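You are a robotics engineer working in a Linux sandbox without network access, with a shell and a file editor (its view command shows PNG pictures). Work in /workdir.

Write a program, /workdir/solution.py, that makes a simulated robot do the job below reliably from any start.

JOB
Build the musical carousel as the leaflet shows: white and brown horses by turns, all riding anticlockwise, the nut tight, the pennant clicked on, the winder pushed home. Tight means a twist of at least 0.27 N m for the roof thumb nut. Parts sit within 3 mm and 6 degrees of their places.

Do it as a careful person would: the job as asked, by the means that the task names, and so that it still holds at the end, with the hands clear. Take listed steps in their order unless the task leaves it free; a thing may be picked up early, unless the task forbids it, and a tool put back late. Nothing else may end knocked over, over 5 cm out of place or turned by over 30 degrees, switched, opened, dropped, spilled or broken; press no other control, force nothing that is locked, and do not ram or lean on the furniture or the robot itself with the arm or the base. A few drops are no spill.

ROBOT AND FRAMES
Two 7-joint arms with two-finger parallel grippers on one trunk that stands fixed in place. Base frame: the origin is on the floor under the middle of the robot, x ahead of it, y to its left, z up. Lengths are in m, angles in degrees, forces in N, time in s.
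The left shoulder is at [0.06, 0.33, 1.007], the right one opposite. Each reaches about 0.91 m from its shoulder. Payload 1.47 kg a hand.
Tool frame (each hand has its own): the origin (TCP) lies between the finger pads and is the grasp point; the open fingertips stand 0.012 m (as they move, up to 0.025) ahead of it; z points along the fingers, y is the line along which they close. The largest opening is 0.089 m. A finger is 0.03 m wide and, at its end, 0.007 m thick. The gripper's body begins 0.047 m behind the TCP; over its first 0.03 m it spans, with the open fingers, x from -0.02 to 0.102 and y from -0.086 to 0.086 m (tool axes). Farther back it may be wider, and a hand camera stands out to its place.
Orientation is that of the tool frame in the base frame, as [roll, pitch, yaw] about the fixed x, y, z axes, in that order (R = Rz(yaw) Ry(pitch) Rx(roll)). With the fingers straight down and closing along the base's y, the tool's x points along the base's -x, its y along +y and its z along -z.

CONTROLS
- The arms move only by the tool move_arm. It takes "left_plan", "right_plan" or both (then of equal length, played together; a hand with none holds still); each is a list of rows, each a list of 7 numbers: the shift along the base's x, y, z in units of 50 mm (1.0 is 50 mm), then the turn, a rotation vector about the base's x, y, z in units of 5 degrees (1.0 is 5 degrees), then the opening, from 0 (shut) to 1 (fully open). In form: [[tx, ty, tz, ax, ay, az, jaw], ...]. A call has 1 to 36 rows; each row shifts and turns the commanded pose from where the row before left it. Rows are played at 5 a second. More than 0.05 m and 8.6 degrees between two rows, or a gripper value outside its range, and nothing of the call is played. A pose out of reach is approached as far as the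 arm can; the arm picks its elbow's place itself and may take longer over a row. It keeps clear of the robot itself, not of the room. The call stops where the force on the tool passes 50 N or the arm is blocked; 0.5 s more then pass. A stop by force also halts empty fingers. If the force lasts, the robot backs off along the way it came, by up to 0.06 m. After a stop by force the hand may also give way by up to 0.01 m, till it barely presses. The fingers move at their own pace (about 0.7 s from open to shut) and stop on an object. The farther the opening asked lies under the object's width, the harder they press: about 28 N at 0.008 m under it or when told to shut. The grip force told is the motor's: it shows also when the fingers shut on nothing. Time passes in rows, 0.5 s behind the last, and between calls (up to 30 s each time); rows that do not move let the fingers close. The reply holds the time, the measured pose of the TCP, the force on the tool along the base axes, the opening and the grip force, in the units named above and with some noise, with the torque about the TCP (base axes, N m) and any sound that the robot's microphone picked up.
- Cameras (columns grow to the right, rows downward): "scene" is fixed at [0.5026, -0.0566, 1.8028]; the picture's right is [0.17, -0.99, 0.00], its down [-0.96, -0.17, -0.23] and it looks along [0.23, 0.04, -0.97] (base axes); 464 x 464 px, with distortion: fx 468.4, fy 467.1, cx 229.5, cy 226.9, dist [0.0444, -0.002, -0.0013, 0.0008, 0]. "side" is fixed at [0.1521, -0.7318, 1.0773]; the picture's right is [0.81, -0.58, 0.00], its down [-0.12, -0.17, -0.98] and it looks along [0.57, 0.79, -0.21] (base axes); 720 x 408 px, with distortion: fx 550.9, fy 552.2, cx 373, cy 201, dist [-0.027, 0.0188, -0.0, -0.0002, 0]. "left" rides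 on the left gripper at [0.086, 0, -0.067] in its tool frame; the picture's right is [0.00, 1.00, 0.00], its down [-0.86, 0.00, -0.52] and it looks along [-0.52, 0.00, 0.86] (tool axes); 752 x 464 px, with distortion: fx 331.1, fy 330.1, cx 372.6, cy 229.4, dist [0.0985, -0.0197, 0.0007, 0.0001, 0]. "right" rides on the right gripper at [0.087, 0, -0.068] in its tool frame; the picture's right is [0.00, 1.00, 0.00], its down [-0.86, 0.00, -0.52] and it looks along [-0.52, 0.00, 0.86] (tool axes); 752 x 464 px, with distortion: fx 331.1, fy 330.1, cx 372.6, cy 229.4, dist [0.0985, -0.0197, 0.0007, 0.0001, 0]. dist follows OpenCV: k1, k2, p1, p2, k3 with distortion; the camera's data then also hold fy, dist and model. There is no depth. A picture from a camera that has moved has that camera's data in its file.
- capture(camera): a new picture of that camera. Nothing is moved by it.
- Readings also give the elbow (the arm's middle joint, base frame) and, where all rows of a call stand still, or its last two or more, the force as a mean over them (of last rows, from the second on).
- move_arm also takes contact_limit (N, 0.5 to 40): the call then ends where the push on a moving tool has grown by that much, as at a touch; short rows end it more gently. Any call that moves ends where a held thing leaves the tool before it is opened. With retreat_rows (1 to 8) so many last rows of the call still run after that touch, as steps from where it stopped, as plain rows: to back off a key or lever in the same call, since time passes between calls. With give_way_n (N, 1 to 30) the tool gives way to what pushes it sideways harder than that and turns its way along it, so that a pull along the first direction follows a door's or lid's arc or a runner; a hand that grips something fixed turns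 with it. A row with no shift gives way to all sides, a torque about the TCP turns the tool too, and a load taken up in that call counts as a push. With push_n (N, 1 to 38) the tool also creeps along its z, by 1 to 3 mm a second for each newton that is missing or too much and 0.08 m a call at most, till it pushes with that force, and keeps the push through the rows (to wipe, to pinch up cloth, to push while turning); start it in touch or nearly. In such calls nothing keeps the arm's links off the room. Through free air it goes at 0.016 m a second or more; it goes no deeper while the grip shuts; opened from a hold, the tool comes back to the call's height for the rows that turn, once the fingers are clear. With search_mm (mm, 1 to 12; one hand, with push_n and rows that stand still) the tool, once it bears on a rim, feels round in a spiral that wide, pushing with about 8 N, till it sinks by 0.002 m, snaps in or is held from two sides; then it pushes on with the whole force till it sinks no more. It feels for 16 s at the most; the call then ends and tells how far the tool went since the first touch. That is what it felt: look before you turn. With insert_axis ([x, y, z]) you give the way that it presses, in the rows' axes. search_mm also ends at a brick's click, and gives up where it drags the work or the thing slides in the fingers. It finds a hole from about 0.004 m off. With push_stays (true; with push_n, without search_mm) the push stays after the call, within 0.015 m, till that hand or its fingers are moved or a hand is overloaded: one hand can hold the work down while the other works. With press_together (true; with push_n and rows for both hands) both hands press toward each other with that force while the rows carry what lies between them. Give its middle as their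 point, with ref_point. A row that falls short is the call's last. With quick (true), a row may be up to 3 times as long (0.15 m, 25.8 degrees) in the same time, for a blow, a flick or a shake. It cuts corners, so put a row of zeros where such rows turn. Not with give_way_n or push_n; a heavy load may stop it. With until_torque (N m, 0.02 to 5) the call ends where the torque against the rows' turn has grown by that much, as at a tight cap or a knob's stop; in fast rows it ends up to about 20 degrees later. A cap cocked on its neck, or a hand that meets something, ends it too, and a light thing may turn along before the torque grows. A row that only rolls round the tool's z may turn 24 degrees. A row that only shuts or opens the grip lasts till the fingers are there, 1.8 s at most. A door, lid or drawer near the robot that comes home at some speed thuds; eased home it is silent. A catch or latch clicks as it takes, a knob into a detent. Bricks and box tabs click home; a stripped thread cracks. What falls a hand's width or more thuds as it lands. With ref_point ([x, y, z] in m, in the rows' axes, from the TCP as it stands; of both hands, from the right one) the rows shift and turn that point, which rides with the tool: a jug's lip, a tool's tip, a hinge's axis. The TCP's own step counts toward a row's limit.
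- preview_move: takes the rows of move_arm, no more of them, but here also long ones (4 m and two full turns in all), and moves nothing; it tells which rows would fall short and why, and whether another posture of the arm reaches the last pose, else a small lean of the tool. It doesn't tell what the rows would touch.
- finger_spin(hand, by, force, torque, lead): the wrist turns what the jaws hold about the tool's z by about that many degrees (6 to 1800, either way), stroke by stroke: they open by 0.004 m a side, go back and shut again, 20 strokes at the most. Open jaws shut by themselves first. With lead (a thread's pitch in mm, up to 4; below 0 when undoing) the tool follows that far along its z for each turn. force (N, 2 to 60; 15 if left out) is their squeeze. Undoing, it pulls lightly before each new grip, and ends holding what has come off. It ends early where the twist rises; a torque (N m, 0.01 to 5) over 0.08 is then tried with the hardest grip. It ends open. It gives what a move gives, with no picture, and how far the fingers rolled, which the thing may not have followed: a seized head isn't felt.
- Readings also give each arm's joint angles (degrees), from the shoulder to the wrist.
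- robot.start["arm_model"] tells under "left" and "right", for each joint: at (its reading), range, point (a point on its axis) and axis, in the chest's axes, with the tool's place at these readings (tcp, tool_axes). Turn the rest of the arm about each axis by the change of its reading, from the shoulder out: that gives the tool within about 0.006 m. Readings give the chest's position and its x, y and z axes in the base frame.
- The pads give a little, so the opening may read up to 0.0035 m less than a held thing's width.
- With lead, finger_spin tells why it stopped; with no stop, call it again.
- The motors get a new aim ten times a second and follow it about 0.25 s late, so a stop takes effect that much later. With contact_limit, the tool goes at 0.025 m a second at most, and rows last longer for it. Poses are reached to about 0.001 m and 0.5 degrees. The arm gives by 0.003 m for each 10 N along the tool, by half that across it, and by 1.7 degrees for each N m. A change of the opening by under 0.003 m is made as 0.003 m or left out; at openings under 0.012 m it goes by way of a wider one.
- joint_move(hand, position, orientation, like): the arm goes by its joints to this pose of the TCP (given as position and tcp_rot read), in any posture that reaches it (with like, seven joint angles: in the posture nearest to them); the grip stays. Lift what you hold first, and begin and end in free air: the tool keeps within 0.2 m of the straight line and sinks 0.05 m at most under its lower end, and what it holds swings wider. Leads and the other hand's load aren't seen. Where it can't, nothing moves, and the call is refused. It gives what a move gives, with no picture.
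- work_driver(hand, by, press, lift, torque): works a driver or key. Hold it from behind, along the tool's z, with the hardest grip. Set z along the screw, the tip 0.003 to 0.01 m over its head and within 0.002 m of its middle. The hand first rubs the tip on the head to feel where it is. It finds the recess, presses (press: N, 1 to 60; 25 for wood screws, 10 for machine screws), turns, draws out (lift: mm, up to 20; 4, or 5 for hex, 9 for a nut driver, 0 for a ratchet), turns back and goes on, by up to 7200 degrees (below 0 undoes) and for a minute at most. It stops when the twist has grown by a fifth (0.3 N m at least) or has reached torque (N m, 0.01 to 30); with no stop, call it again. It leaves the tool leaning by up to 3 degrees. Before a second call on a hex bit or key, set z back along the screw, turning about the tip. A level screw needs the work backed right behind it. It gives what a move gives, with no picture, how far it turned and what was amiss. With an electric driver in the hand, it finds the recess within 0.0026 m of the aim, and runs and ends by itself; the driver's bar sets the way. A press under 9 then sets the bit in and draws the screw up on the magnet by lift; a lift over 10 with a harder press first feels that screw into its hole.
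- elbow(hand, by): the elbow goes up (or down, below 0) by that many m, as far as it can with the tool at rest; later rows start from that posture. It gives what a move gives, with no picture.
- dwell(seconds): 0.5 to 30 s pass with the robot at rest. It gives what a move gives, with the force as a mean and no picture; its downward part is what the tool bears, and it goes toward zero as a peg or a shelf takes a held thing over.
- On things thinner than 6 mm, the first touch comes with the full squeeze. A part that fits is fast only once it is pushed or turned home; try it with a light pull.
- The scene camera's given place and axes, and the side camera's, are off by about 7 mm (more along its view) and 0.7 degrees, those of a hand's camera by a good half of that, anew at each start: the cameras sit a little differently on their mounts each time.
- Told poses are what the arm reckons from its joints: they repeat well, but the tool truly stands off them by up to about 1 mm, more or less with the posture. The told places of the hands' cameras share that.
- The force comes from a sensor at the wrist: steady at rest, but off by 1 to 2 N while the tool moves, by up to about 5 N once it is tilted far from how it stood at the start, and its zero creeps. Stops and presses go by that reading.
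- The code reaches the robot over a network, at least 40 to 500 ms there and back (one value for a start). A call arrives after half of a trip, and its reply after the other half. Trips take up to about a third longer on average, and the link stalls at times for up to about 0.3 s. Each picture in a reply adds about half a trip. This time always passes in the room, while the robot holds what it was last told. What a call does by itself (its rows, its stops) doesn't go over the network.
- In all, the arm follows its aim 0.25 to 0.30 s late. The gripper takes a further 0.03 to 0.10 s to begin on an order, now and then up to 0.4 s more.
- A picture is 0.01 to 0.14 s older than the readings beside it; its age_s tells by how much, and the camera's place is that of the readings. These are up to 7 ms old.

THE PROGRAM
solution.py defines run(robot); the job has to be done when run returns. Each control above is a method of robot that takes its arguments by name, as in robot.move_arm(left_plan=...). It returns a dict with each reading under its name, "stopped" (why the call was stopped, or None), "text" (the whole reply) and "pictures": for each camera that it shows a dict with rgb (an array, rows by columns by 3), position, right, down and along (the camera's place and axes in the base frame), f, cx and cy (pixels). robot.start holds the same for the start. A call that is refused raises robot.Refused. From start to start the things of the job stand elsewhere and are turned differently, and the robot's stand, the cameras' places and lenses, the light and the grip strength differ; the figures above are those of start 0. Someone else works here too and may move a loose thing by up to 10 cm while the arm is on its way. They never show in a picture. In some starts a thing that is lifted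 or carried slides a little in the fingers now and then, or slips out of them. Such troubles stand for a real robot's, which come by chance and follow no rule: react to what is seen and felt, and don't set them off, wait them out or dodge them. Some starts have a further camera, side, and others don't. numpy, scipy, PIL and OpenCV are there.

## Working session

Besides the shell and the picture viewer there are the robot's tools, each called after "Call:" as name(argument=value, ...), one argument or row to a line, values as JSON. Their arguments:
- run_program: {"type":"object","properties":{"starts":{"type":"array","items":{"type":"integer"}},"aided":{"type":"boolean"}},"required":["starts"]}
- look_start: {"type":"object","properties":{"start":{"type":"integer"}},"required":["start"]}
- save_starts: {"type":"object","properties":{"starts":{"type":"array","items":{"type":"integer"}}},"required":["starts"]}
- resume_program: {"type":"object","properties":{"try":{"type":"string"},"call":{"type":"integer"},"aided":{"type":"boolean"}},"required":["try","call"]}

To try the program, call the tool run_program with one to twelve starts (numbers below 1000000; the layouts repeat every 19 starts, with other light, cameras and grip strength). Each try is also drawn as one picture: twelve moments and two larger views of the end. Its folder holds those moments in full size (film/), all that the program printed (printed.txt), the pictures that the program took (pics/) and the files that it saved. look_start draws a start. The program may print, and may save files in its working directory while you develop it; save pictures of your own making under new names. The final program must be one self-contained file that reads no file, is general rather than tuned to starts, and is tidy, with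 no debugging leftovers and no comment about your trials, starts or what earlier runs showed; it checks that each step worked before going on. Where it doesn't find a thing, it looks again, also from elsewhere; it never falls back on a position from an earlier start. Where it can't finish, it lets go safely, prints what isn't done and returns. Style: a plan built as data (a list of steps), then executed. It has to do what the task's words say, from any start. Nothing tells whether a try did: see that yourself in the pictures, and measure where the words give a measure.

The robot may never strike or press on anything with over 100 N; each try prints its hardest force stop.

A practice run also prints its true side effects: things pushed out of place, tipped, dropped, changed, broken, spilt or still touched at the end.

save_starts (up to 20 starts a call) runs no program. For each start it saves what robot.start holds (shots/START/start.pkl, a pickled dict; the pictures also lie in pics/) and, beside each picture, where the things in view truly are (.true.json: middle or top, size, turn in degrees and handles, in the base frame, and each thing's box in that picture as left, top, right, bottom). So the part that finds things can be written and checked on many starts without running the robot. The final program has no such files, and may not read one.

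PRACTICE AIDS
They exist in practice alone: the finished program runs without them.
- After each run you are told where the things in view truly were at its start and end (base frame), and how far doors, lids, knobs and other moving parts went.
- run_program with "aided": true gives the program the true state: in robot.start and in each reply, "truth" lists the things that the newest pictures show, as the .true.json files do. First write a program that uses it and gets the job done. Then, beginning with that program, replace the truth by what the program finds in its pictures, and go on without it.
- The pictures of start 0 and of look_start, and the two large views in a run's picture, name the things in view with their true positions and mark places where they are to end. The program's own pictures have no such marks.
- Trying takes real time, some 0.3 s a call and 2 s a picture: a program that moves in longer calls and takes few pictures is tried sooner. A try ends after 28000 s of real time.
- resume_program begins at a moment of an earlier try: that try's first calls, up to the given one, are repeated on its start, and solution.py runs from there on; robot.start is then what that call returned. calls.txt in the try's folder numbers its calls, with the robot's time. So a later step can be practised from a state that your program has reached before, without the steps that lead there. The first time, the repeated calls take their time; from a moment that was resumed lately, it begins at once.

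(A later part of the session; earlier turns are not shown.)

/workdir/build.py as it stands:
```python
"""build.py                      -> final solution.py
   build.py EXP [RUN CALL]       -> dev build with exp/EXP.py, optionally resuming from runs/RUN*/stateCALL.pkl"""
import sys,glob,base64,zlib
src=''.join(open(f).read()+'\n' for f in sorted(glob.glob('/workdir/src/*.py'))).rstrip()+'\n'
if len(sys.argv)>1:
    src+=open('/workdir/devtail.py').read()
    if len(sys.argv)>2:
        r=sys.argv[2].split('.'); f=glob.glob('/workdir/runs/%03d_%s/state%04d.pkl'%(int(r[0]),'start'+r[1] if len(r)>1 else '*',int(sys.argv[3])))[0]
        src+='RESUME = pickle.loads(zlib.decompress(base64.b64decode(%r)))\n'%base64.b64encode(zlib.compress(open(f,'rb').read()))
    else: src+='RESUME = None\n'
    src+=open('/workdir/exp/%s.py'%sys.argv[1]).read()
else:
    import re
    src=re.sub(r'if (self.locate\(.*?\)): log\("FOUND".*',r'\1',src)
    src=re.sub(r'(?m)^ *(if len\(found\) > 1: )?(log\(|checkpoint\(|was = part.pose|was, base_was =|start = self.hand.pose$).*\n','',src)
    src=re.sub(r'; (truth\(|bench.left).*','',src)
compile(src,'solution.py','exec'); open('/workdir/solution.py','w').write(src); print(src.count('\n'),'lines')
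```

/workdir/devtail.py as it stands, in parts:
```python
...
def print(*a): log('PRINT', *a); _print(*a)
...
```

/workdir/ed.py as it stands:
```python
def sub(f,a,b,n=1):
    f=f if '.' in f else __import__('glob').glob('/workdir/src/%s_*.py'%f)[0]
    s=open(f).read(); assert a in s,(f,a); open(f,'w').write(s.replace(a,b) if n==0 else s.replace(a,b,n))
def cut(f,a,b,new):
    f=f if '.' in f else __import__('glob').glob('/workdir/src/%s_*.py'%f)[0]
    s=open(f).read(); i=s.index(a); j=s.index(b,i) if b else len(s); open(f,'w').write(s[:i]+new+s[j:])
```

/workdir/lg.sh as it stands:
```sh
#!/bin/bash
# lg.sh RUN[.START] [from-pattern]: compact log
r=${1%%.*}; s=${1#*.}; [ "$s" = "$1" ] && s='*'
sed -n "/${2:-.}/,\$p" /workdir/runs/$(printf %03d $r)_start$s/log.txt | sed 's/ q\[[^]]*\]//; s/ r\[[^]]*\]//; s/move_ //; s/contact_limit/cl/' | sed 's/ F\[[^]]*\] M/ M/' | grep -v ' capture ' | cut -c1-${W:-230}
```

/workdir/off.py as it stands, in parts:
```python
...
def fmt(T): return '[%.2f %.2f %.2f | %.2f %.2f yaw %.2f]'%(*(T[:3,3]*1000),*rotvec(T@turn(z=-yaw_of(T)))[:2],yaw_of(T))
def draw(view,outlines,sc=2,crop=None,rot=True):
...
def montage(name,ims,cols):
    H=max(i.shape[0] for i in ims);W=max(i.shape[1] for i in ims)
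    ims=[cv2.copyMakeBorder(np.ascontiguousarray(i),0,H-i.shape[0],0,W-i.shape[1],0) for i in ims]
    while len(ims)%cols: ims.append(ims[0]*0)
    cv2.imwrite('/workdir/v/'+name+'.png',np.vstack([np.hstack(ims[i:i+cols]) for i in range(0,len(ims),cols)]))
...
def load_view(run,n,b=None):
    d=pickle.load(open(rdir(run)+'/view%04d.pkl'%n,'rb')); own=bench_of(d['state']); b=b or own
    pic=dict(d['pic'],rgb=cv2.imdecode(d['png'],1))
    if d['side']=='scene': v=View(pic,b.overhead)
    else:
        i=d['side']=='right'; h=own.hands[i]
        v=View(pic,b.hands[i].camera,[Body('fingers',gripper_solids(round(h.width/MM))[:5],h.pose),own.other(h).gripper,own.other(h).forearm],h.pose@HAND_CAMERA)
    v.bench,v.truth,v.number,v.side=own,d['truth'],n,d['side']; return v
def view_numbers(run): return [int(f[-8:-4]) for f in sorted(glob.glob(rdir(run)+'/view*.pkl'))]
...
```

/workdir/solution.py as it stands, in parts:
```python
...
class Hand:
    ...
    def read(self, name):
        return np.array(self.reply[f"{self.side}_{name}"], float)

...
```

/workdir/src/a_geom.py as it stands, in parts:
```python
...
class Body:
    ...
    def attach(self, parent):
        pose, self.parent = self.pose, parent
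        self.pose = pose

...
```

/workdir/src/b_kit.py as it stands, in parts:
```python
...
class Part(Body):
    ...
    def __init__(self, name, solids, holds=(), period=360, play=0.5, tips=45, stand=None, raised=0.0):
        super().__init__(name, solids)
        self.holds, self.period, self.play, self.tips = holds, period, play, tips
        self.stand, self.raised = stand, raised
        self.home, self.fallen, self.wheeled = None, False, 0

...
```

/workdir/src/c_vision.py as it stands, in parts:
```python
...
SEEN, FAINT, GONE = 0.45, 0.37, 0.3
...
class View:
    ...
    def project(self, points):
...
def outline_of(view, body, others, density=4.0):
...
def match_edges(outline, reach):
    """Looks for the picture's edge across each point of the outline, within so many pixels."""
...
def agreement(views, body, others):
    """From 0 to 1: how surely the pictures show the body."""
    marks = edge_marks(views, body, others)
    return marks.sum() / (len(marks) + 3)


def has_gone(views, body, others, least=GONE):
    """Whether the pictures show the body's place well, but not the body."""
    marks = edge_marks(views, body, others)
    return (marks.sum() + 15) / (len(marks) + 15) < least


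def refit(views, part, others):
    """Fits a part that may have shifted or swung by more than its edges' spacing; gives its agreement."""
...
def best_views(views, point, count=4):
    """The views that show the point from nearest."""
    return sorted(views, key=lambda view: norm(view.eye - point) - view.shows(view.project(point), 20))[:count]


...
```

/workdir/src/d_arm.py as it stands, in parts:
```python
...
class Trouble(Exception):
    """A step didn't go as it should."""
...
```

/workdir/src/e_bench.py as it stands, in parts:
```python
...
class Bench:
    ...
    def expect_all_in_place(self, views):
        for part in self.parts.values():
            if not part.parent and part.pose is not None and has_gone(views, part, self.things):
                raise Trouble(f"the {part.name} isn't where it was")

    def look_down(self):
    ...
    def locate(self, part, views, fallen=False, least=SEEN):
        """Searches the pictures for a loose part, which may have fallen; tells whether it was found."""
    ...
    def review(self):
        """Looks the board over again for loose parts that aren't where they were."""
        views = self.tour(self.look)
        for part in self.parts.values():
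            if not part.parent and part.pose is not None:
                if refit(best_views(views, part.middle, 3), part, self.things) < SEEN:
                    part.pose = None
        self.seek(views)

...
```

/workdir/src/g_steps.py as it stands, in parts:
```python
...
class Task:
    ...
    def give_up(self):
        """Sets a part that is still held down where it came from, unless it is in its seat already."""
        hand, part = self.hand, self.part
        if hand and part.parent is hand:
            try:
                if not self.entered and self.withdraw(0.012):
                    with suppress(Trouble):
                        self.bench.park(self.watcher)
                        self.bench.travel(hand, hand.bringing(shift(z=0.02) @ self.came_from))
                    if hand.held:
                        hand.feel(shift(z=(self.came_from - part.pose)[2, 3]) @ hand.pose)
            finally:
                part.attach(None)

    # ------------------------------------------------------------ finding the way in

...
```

```bash
cd /workdir; W=220 ./lg.sh 39.85 | sed -n 51,100p | grep -v '^ #' ; W=60 ./lg.sh 39.85 | sed -n 51,100p | grep '^ #' | tr '\n' ';' | cut -c1-1500; ls runs/039_start85 | grep view | head -40 | tr '\n' ' '
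```

```text
REFIT [0.17 0.14 0.14 0.21 0.13 0.15 0.17 0.14 0.15 0.21 0.24 0.14 0.13 0.27 0.14 0.16 0.13 0.14 0.14 0.14 0.15 0.14 0.13 0.15]
REFIT [0.17 0.13 0.13 0.13 0.13 0.13 0.13 0.13 0.13 0.13 0.13 0.13 0.13 0.13 0.13 0.13 0.13 0.13 0.13 0.13 0.13 0.13 0.13 0.13]
LEFT movement [-1.36 -0.90 0.75 | -0.50 -0.06 yaw 0.44] dru 12/645 cov 72/118 roo 87/310 col 77/119 mov 15/112 fwhor 85/101 swhor 84/82 fbhor 82/97 sbhor 84/99 win 74/49 pen 81/38
REFIT [0.22 0.19 0.19 0.2 0.17 0.21 0.19 0.17 0.19 0.2 0.2 0.19 0.17 0.22 0.19 0.22 0.16 0.17 0.17 0.18 0.19 0.19 0.19 0.19]
REFIT [0.95 0.91]
REFIT [0.9 0.86]
REFIT [0.98 0.94]
REFIT [0.71 0.69]
REFIT [0.34 0.54 0.54 0.53 0.14 0.5 0.54 0.29 0.53 0.33 0.26 0.21 0.55 0.25 0.54 0.28 0.16 0.17 0.3 0.54 0.54 0.25 0.19 0.19]
REFIT [0.89 0.85]
REFIT [0.8 0.78]
REFIT [0.79 0.77]
REFIT [0.83 0.8 ]
REFIT [0.66 0.62 0.61 0.62 0.17 0.62 0.62 0.62 0.62 0.63 0.18 0.62 0.62 0.61 0.62 0.61 0.12 0.15 0.61 0.61 0.61 0.63 0.12 0.12]
REFIT [0.9 0.86]
REFIT [0.89 0.86]
LOCATE drum 0.85/0
FOUND drum [734.07 -12.01 748.96 | 0.00 0.00 yaw -101.28]
STEP set in the movement right heading 180 tilt 25 [-0.48 0.00 39.04 | -0.00 -155.00 yaw 180.00]
TAKE movement [-0.03 0.47 0.00 | 0.00 0.00 yaw 0.26] err [-0.26 -0.38 -0.07 | 0.06 -0.00 yaw -0.04] cov 68/141 pla 72/263 mov 19/220 win 73/88 nut 80/107
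CHECKPOINT 75 trouble cpu 50
PRINT Once more, since the movement isn't where it was.
REFIT [0.23 0.19 0.19 0.19 0.19 0.19 0.19 0.18 0.19 0.19 0.12 0.19 0.19 0.19 0.19 0.18 0.11 0.11 0.12 0.12 0.19 0.19 0.19 0.19]
LEFT movement [-1.59 -1.01 -0.69 | -0.66 1.29 yaw -4.30] dru 78/617 cov 78/100 roo 86/310 col 71/120 mov 25/104 fwhor 86/102 swhor 79/89 fbhor 82/93 sbhor 79/99 win 88/13 pen 85/18
 #43 r n24 t141 p[499. -479. 1029.9] M[0.01 0.08 -0.01] T[-0; #44 l n36 t149 p[641.8 -52.6 851.2] F[-0.7 -0.1 0.7] T[0.05; #45 l n2 t150 p[641.2 -52.7 850.4] M[-0.81 0.03 0.26] T[0.0; #48 l n2 t158 p[641.2 -52.7 850.3] M[-0.81 0. 0.24] T[0.04 ; #49 r n2 t160 p[498.7 -479. 1030. ] M[0.2 0.22 0.24] T[-0.0; #50 l n36 t168 p[499.9 479.8 1030. ] F[-0.7 -0.4 0.1] T[0.0; #51 l n2 t170 p[500. 479.9 1030. ] M[-0.58 -0.25 -0.11] T[0; #52 l n23 t176 p[674.7 173.2 910.4] M[-0.32 -0.18 -0.28] T[; #54 l n13 t180 p[624.8 170.8 914.8] M[-0.72 -0.17 -0.03] T[; #56 l n35 t189 p[691.1 193.5 937.8] M[-0.75 -0.24 -0.18] T[; #58 l n10 t193 p[597.7 161.3 891.6] M[-0.66 -0.18 -0.02] T[; #60 l n22 t200 p[657.4 183.1 959.6] M[-0.93 -0.29 0.11] T[0; #62 l n14 t204 p[500. 481.3 1030.4] M[-0.95 0.06 -0.18] T[0; #63 r n23 t210 p[660.4 -182.5 910.3] M[0.26 0.11 0. ] T[-0.; #65 r n13 t215 p[612.1 -180.4 914.8] M[0.25 -0.13 -0.03] T[; #67 r n35 t224 p[681.6 -203.4 937.4] M[0.1 -0.17 0.07] T[-0; #69 r n10 t229 p[594. -171.5 891.5] M[0.2 -0.22 -0.04] T[0.; #71 r n22 t235 p[646.4 -193.6 959.5] M[0.02 0.02 -0.12] T[-; #73 r n13 t240 p[499.8 -480.9 1029.6] M[-0.27 -0.22 0.06] T; #74 r n24 t258 p[586. 135.3 844.8] M[0.17 0.07 0.13] T[0.02; #76 l n2 t260 p[499.8 480.9 1030.3] M[-0.76 -0.27 -0.57] T[; #77 r n2 t262 p[586. 135.1 844.8] M[-0.15 -0.31 0.1 ] T[0.0; #78 r n24 t268 p[499.4 -480.6 1029.8] M[-0.21 -0.47 0.1 ] T; #79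 l n35 t276 p[662.1 -56.9 852.1] M[-0.85 -0.35 -0.14] T[; #82 l n2 t281 p[662. -56.7 852.1] M
view0003.pkl view0005.pkl view0007.pkl view0009.pkl view0011.pkl view0013.pkl view0016.pkl view0018.pkl view0020.pkl view0022.pkl view0024.pkl view0027.pkl view0046.pkl view0047.pkl view0053.pkl view0055.pkl view0057.pkl view0059.pkl view0061.pkl view0064.pkl view0066.pkl view0068.pkl view0070.pkl view0072.pkl view0075.pkl view0080.pkl view0081.pkl view0086.pkl view0088.pkl view0090.pkl view0092.pkl view0094.pkl view0097.pkl view0099.pkl view0101.pkl view0103.pkl view0105.pkl view0108.pkl view0114.pkl view0115.pkl 
```

```bash
cd /workdir; cat > t29.py <<'E'
from off import *
run,close=sys.argv[1],int(sys.argv[2]); name='movement'
ns=[n for n in view_numbers(run) if n<close][-10:]
v=load_view(run,close); b=v.bench; p=b.parts[name]; vs=[load_view(run,n,b) for n in ns]
print('believed',fmt(p.pose),'home',fmt(p.home))
ims=[]
def show():
    for w in [v]+best_views(vs,p.middle,2):
        c=w.project(p.middle); o=outline_of(w,p,b.things,2.5); match_edges(o,2)
        ims.append(draw(w,[o],3,(c[0]-60,c[1]-60,c[0]+60,c[1]+60)))
    print(fmt(p.pose),[round(agreement([w],p,b.things),2) for w in [v]+best_views(vs,p.middle,4)])
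show()
bel=p.pose
p.pose=None; b.locate(p,vs,True); show()
p.pose=bel; p.fallen=False; refit([v],p,b.things); show()
montage('a',ims,3)
E
python t29.py 39.85 75
```

```text
believed [586.13 161.90 752.11 | 0.49 -0.35 yaw -92.73] home [586.88 162.90 748.07 | 0.00 0.00 yaw -92.16]
[586.13 161.90 752.11 | 0.49 -0.35 yaw -92.73] [np.float64(0.21), np.float64(0.27), np.float64(0.56), np.float64(0.56), np.float64(0.34)]
LOCATE movement 0.63/0 0.63/0 0.60/0 0.60/0 0.59/2 0.58/0
[586.98 162.39 749.59 | 0.00 0.00 yaw -92.72] [np.float64(0.35), np.float64(0.46), np.float64(0.77), np.float64(0.71), np.float64(0.5)]
REFIT [0.25 0.45 0.45 0.45 0.44 0.45 0.45 0.44 0.44 0.47 0.44 0.44 0.34 0.44 0.46 0.13 0.19 0.25 0.26 0.33 0.28 0.28 0.16 0.33]
[585.56 158.70 752.00 | 0.49 -0.35 yaw -91.99] [np.float64(0.47), np.float64(0.21), np.float64(0.22), np.float64(0.22), np.float64(0.26)]
```

View /workdir/v/a.png

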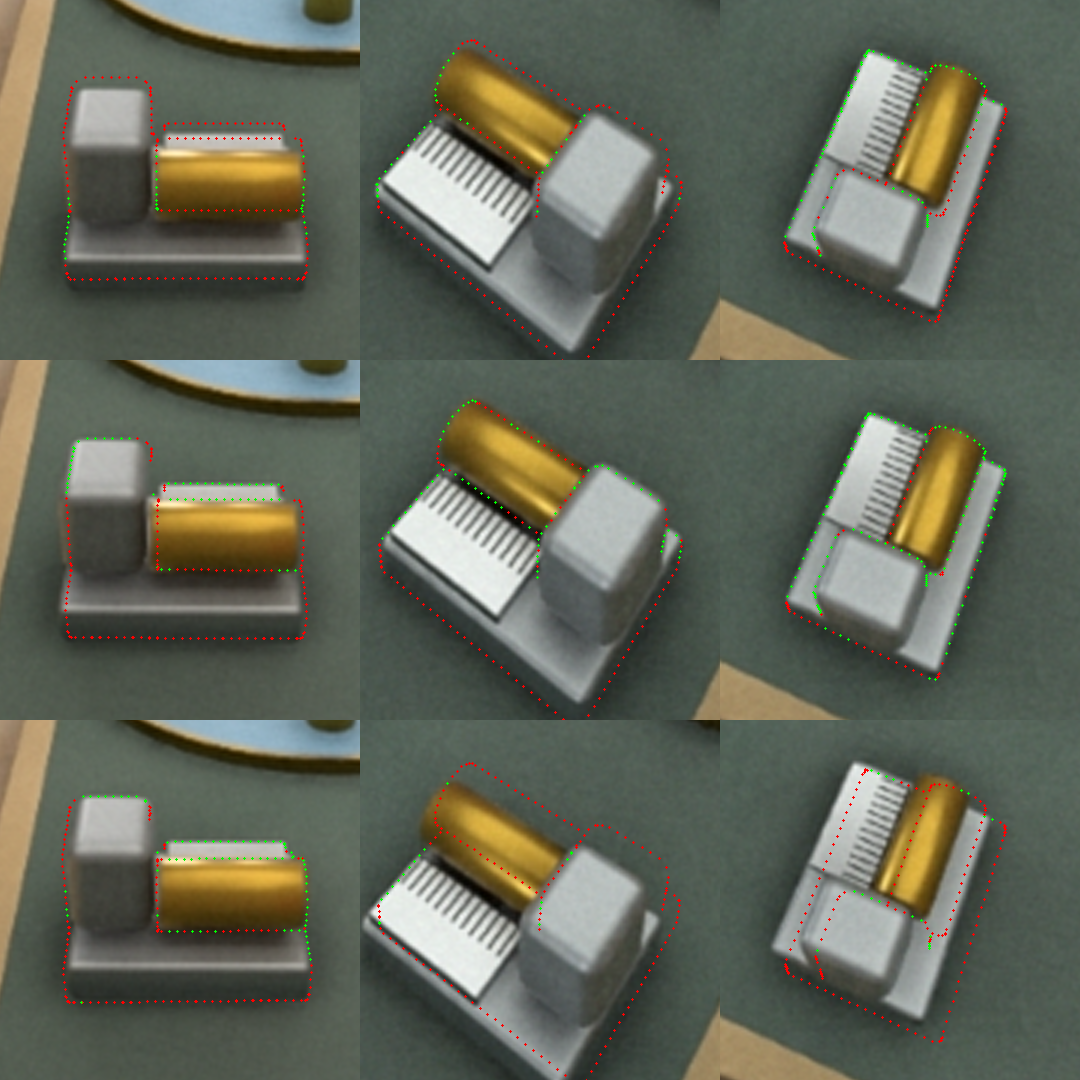

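```bash
cd /workdir; python - <<'E'
from ed import *
sub('b','self.home, self.fallen, self.wheeled = None, False, 0','self.home, self.fallen, self.doubted, self.wheeled = None, False, False, 0')
sub('e','''has_gone(views, part, self.things):
                raise Trouble(f"the {part.name} isn't where''','''has_gone(views, part, self.things):
                part.doubted = True
                raise Trouble(f"the {part.name} isn't where''')
sub('e','''                if refit(best_views(views, part.middle, 3), part, self.things) < SEEN:
                    part.pose = None
''','''                if part.doubted or refit(best_views(views, part.middle, 3), part, self.things) < SEEN:
                    part.pose, part.doubted = None, False
''')
sub('g','''            finally:
                part.attach(None)
''','''            finally:
                part.attach(None)
                part.doubted = True
''')
E
python t29.py 39.76 77 | grep -v REFIT; cat src/d_arm.py | sed -n 95,325p
```

```text
believed [581.80 154.33 752.84 | 0.30 -0.07 yaw -92.82] home [582.06 156.70 748.49 | 0.00 0.00 yaw -91.01]
[581.80 154.33 752.84 | 0.30 -0.07 yaw -92.82] [np.float64(0.23), np.float64(0.34), np.float64(0.72), np.float64(0.45), np.float64(0.45)]
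LOCATE movement 0.61/0 0.58/1 0.57/1 0.57/2 0.49/3 0.45/12
[582.62 154.77 748.89 | 0.00 0.00 yaw -93.55] [np.float64(0.46), np.float64(0.63), np.float64(0.8), np.float64(0.42), np.float64(0.49)]
[581.80 154.33 752.84 | 0.30 -0.07 yaw -92.82] [np.float64(0.23), np.float64(0.34), np.float64(0.72), np.float64(0.45), np.float64(0.45)]
        self.axes = unit(np.array(model["axis"]) @ chest[:3, :3].T)
        self.tool = chest @ shift(*model["tcp"])
        self.tool[:3, :3] = chest[:3, :3] @ np.array(model["tool_axes"]).T

    def forward(self, joints):
        turns = Rotation.from_rotvec(self.axes * np.radians(joints - self.at)[:, None]).as_matrix()
        pose, points, axes = np.eye(4), [], []
        for point, axis, rotation in zip(self.points, self.axes, turns):
            points.append(apply(pose, point))
            axes.append(pose[:3, :3] @ axis)
            joint = shift(*(point - rotation @ point))
            joint[:3, :3] = rotation
            pose = pose @ joint
        return pose @ self.tool, np.array(points), np.array(axes)

    def bearing(self, pose):
        """The direction from the shoulder to the wrist."""
        x, y, _ = apply(pose, WRIST) - self.points[0]
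        return np.degrees(np.arctan2(y, x))

    def wound(self, pose):
        """The tool's heading, counted so that it never passes the last joint's stop."""
        return self.bearing(pose) + wrap(heading_of(pose) - self.bearing(pose) - 180)

    def posture(self, pose, seed=None):
        """Joint angles for the pose, or None where the arm would be stretched or cramped."""
        sense, bearing = np.sign(self.axes[0, 2]), self.bearing(pose)
        joints = np.array([sense * bearing, 30, 0, 85, 0, 65, sense * (bearing - self.wound(pose))]
                          if seed is None else seed, float)
        for _ in range(20):
            now, points, axes = self.forward(joints)
            error = np.r_[pose[:3, 3] - now[:3, 3], 0.3 * np.radians(rotvec(pose @ inv(now)))]
            if norm(error) < 0.5 * MM:
                return joints if strain(joints) < 1 else None
            effect = np.r_[np.cross(axes, now[:3, 3] - points).T, 0.3 * axes.T] * [1, 1, 0, 1, 1, 1, 1]
            step = effect.T @ np.linalg.solve(effect @ effect.T + 1e-4 * np.eye(6), error)
            joints += np.degrees(step) * min(1, 0.4 / np.abs(step).max())
        return None


class Hand:
    """One arm with its gripper and camera.

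    `error` is how the tool was last seen off its told pose; `missed` are the poses that it didn't get to.
    """

    def __init__(self, robot, side):
        self.robot, self.side = robot, side
        self.chain, self.camera = Chain(robot.start, side), Camera()
        self.outward = 1 if side == "left" else -1
        self.rest = shift(0.5, 0.48 * self.outward, 1.03) @ leaning(-120 * self.outward, 0)
        self.error, self.held, self.gripped, self.heard, self.missed = np.eye(4), None, 0.0, "", []
        self.take_in(robot.start)
        self.opening = self.width

    def read(self, name):
        return np.array(self.reply[f"{self.side}_{name}"], float)

    def take_in(self, reply):
        self.reply = reply
        self.heard += str(reply.get("heard") or "")
        self.told, self.width = shift(*self.read("position")), float(self.read("width"))
        self.told[:3, :3] = Rotation.from_euler("xyz", self.read("tcp_rot"), degrees=True).as_matrix()

    @property
    def pose(self):
        return self.error @ self.told

    @property
    def gripper(self):
        return Body("gripper", gripper_solids(round(self.width / MM)), self.pose)

    @property
    def forearm(self):
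        elbow, _, wrist = self.chain.forward(self.read("joint angles"))[1][3:6]
        length, pose = norm(wrist - elbow) / MM, shift(*elbow)
        pose[:3, :3] = Rotation.align_vectors(wrist - elbow, UP)[0].as_matrix()
        profile = [(0, -60, HIDDEN), (60, -40, HIDDEN), (60, length + 40, HIDDEN), (0, length + 60)]
        return Body("forearm", [Lathe(profile)], pose, spacing=0.02)

    @property
    def load(self):
        """A block round what the hand holds, in the tool's frame."""
        return envelope(self.held) if self.held else None

    def bringing(self, pose):
        """The tool's pose that has the held part at this pose."""
        return pose @ inv(self.held.local)

    def play(self, rows, **options):
        """Plays the rows; tells why they were cut short, or None."""
        jaw = float(np.clip(self.opening / WIDEST, 0, 1))
        for first in range(0, len(rows), 36):
            plan = [[float(value) for value in row] + [jaw] for row in rows[first:first + 36]]
            self.take_in(self.robot.move_arm(**{f"{self.side}_plan": plan}, **options))
            if self.held and self.width < max(self.gripped - 5 * MM, self.gripped / 2):
                part, self.held = self.held, None
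                part.attach(None if part.parent is self else part.parent)
                raise Trouble(f"the {part.name} slipped out of the fingers")
            if self.reply["stopped"]:
                return self.reply["stopped"]
        return None

    def move(self, *goals, pace=0.045, spin=8.5, pause=0, **options):
        """Goes straight from goal to goal, in rows of `pace` m and `spin` degrees at most."""
        rows = []
        for start, goal in zip((self.pose, *goals), goals):
            move, twist = goal[:3, 3] - start[:3, 3], rotvec(goal @ inv(start))
            count = int(max(norm(move) / pace, norm(twist) / spin)) + 1
            rows += [[*move / count / 0.05, *twist / count / 5]] * count
        return self.play(rows + [STILL] * pause, **options)

    def settle(self, goal, point=(0, 0, 0)):
        """Goes to a nearby pose, with this point of the tool's frame as exactly as the arm's steps allow."""
        if np.abs(rotvec(goal @ inv(self.pose))).max() > 0.5:
            self.move(goal, pace=0.01, pause=1)
        for gain in (1, 0.8, 0.6, 0.6):
            off = apply(goal, point) - apply(self.pose, point)
            if norm(off) < 0.6 * MM:
                break
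            self.move(shift(*gain * off) @ self.pose, pace=0.01, pause=1)

    def circle(self, point, goal):
        """Goes round the upright through the point to a pose."""
        angle = self.chain.wound(self.pose) - self.chain.wound(goal)
        yaws = np.linspace(angle, 0, 2 + int(abs(angle) / 7.5))[1:]
        self.move(*[shift(*point) @ turn(z=yaw) @ shift(*-point) @ goal for yaw in yaws], pause=1)
        self.move(goal, pause=1)

    def feel(self, goal):
        """Goes slowly to a nearby pose; tells whether nothing stood in the way."""
        return any(not self.move(goal, pace=0.005, contact_limit=4) or norm((goal - self.pose)[:3, 3]) < 1.5 * MM
                   for _ in range(2))

    def torque_about(self, point):
        """The torque on the tool about the upright through the point."""
        return (self.read("ft_torque") + np.cross(self.pose[:3, 3] - point, self.read("force")))[2]

    def jaws(self, opening):
        self.opening = opening
        self.play([STILL] * 2)

    def swing(self, goal):
        """Goes to a pose in free air by the joints, which also sets the elbow upright."""
        angles = Rotation.from_matrix(goal[:3, :3]).as_euler("xyz", degrees=True)
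        self.take_in(self.robot.joint_move(hand=self.side, position=goal[:3, 3].tolist(),
                                           orientation=angles.tolist(),
                                           like=self.chain.posture(goal).tolist()))

    def look(self):
        picture = self.robot.capture(camera=self.side)["pictures"][self.side]
        fingers = Body("fingers", gripper_solids(round(self.width / MM))[:5], self.told)
        return View(picture, self.camera, [fingers], self.told @ HAND_CAMERA)

    def clearance(self, pose, opening, points, joints=None, load=None):
        """The least distance of the gripper, its load and the forearm from the points, up to 0.05 m."""
        solids = gripper_solids(round(opening / MM)) + ([load] if load else [])
        local = apply(inv(pose), points[((points - apply(pose, -0.07 * UP)) ** 2).sum(axis=1) < 0.24 ** 2])
        least = 0.05
        for solid in solids:
            near = local[((local - solid.centre) ** 2).sum(axis=1) < (solid.radius + least) ** 2]
            least = min(least, solid.distance(near))
        if joints is not None:
            elbow, _, wrist = self.chain.forward(joints)[1][3:6]
            arm = np.linspace(elbow, wrist, 8)
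            high = points[points[:, 2] > arm[:, 2].min() - 0.12][::3]
            least = min(least, norm(high[:, None] - arm).min(initial=1.0) - 0.07)
        return least

    def between(self, start, goal, pace=0.03):
        """Poses on the straight way, turning the way round that the wrist allows."""
        swing = self.chain.wound(goal) - self.chain.wound(start)
        lean = rotvec(inv(turn(z=swing) @ start) @ goal)
        move = goal[:3, 3] - start[:3, 3]
        count = int(np.ceil(max(norm(move) / pace, (abs(swing) + norm(lean)) / 7.9) - 1e-6))
        upright_start = shift(*-start[:3, 3]) @ start
        return [shift(*(start[:3, 3] + share * move)) @ turn(z=share * swing) @ upright_start
                @ turn(*share * lean) for share in np.arange(1, count + 1) / max(count, 1)]

    def route(self, goal, points, edge):
        """The best way to the goal over some stops in free air that keeps clear of the points, or None.

        A load is kept the farther from the table's front `edge` the higher it has to go.
        """
        start, load, opening = self.pose, self.load, self.width if self.held else self.opening
        escape = 0.04 * (self.chain.posture(start) is None)
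        margins = [self.clearance(end, opening, points, self.chain.posture(end), load) - 2 * MM
                   for end in (start, goal)]
        floor = min(FELT_HEIGHT + 0.015, *[underside(end, opening, load) - 2 * MM for end in (start, goal)])

        def passable(poses):
            joints = None
            for pose in poses:
                margin = min(0.02, *[least + 0.15 * max(0, norm(pose[:3, 3] - end[:3, 3]) - 0.04)
                                     for least, end in zip(margins, (start, goal))])
                joints = self.chain.posture(pose, joints)
                if (joints is None and norm(apply(pose - start, WRIST)) >= escape
                        or underside(pose, opening, load) < floor
                        or self.clearance(pose, opening, points, joints, load) < margin):
                    return False
            return True

        stops = []
        for end in (start, goal):
            stops += [shift(*rise * way) @ end for rise in (0.04, 0.09, 0.15, 0.22) for way in (UP, -end[:3, 2])]
            for place in product((0.54, 0.62), self.outward * np.array([-0.1, 0.05, 0.2, 0.35]), (0.9, 1.0, 1.08)):
                stops += [shift(*(place - end[:3, 3])) @ end, shift(*place) @ leaning(heading_of(end), 0)]
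            for x, y, z in product((0.08, 0.14, 0.19), (-0.2, -0.12, 0, 0.12), (0, 0.06, 0.13, 0.24) if load else ()):
                stops.append(shift(edge + x - end[0, 3], y - end[1, 3], (start - end)[2, 3] + z) @ end)
        stops += [shift(ahead) @ start for ahead in (0.04, 0.08) if load]
        stops = [start, goal] + [stop for stop in stops if passable([stop])]
        spots = np.array([[*stop[:3, 3], self.chain.wound(stop) / 300, stop[2, 0] / 5] for stop in stops])
        lengths, legs = norm(spots[:, None] - spots) + 0.03, {}
        if load:
            x, _, z = np.transpose([apply(stop, load.centre) for stop in stops])
            risks = 0.3 + ((z - FELT_HEIGHT) / np.maximum(x - edge, 0.02)) ** 2
            lengths *= np.add.outer(risks, risks)
        for _ in range(1200 if load else 400):
            before, path = dijkstra(lengths, indices=0, return_predecessors=True)[1], [1]
            while path[0] > 0:
                path.insert(0, before[path[0]])
            if path[0] < 0:
                break
            for a, b in zip(path, path[1:]):
                if (a, b) not in legs:
                    legs[a, b] = passable(self.between(stops[a], stops[b], 0.012))
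                    lengths[a, b] *= legs[a, b]
                    lengths[[stop for stop in (a, b) if stop > 1 and not legs[a, b]]] *= 1.1
            if all(legs[leg] for leg in zip(path, path[1:])):
                return [pose for a, b in zip(path, path[1:]) for pose in self.between(stops[a], stops[b]) + [stops[b]]]
        return None
```

```bash
cd /workdir; grep -n doubted src/*; cp -r src old/src_040; python build.py full; python -c "import ast;ast.parse(open('/workdir/solution.py').read());print('ok')"
```

```text
src/b_kit.py:89:        self.home, self.fallen, self.doubted, self.wheeled = None, False, False, 0
src/e_bench.py:141:                part.doubted = True
src/e_bench.py:289:                if part.doubted or refit(best_views(views, part.middle, 3), part, self.things) < SEEN:
src/e_bench.py:290:                    part.pose, part.doubted = None, False
src/g_steps.py:315:                part.doubted = True
2275 lines
ok
```

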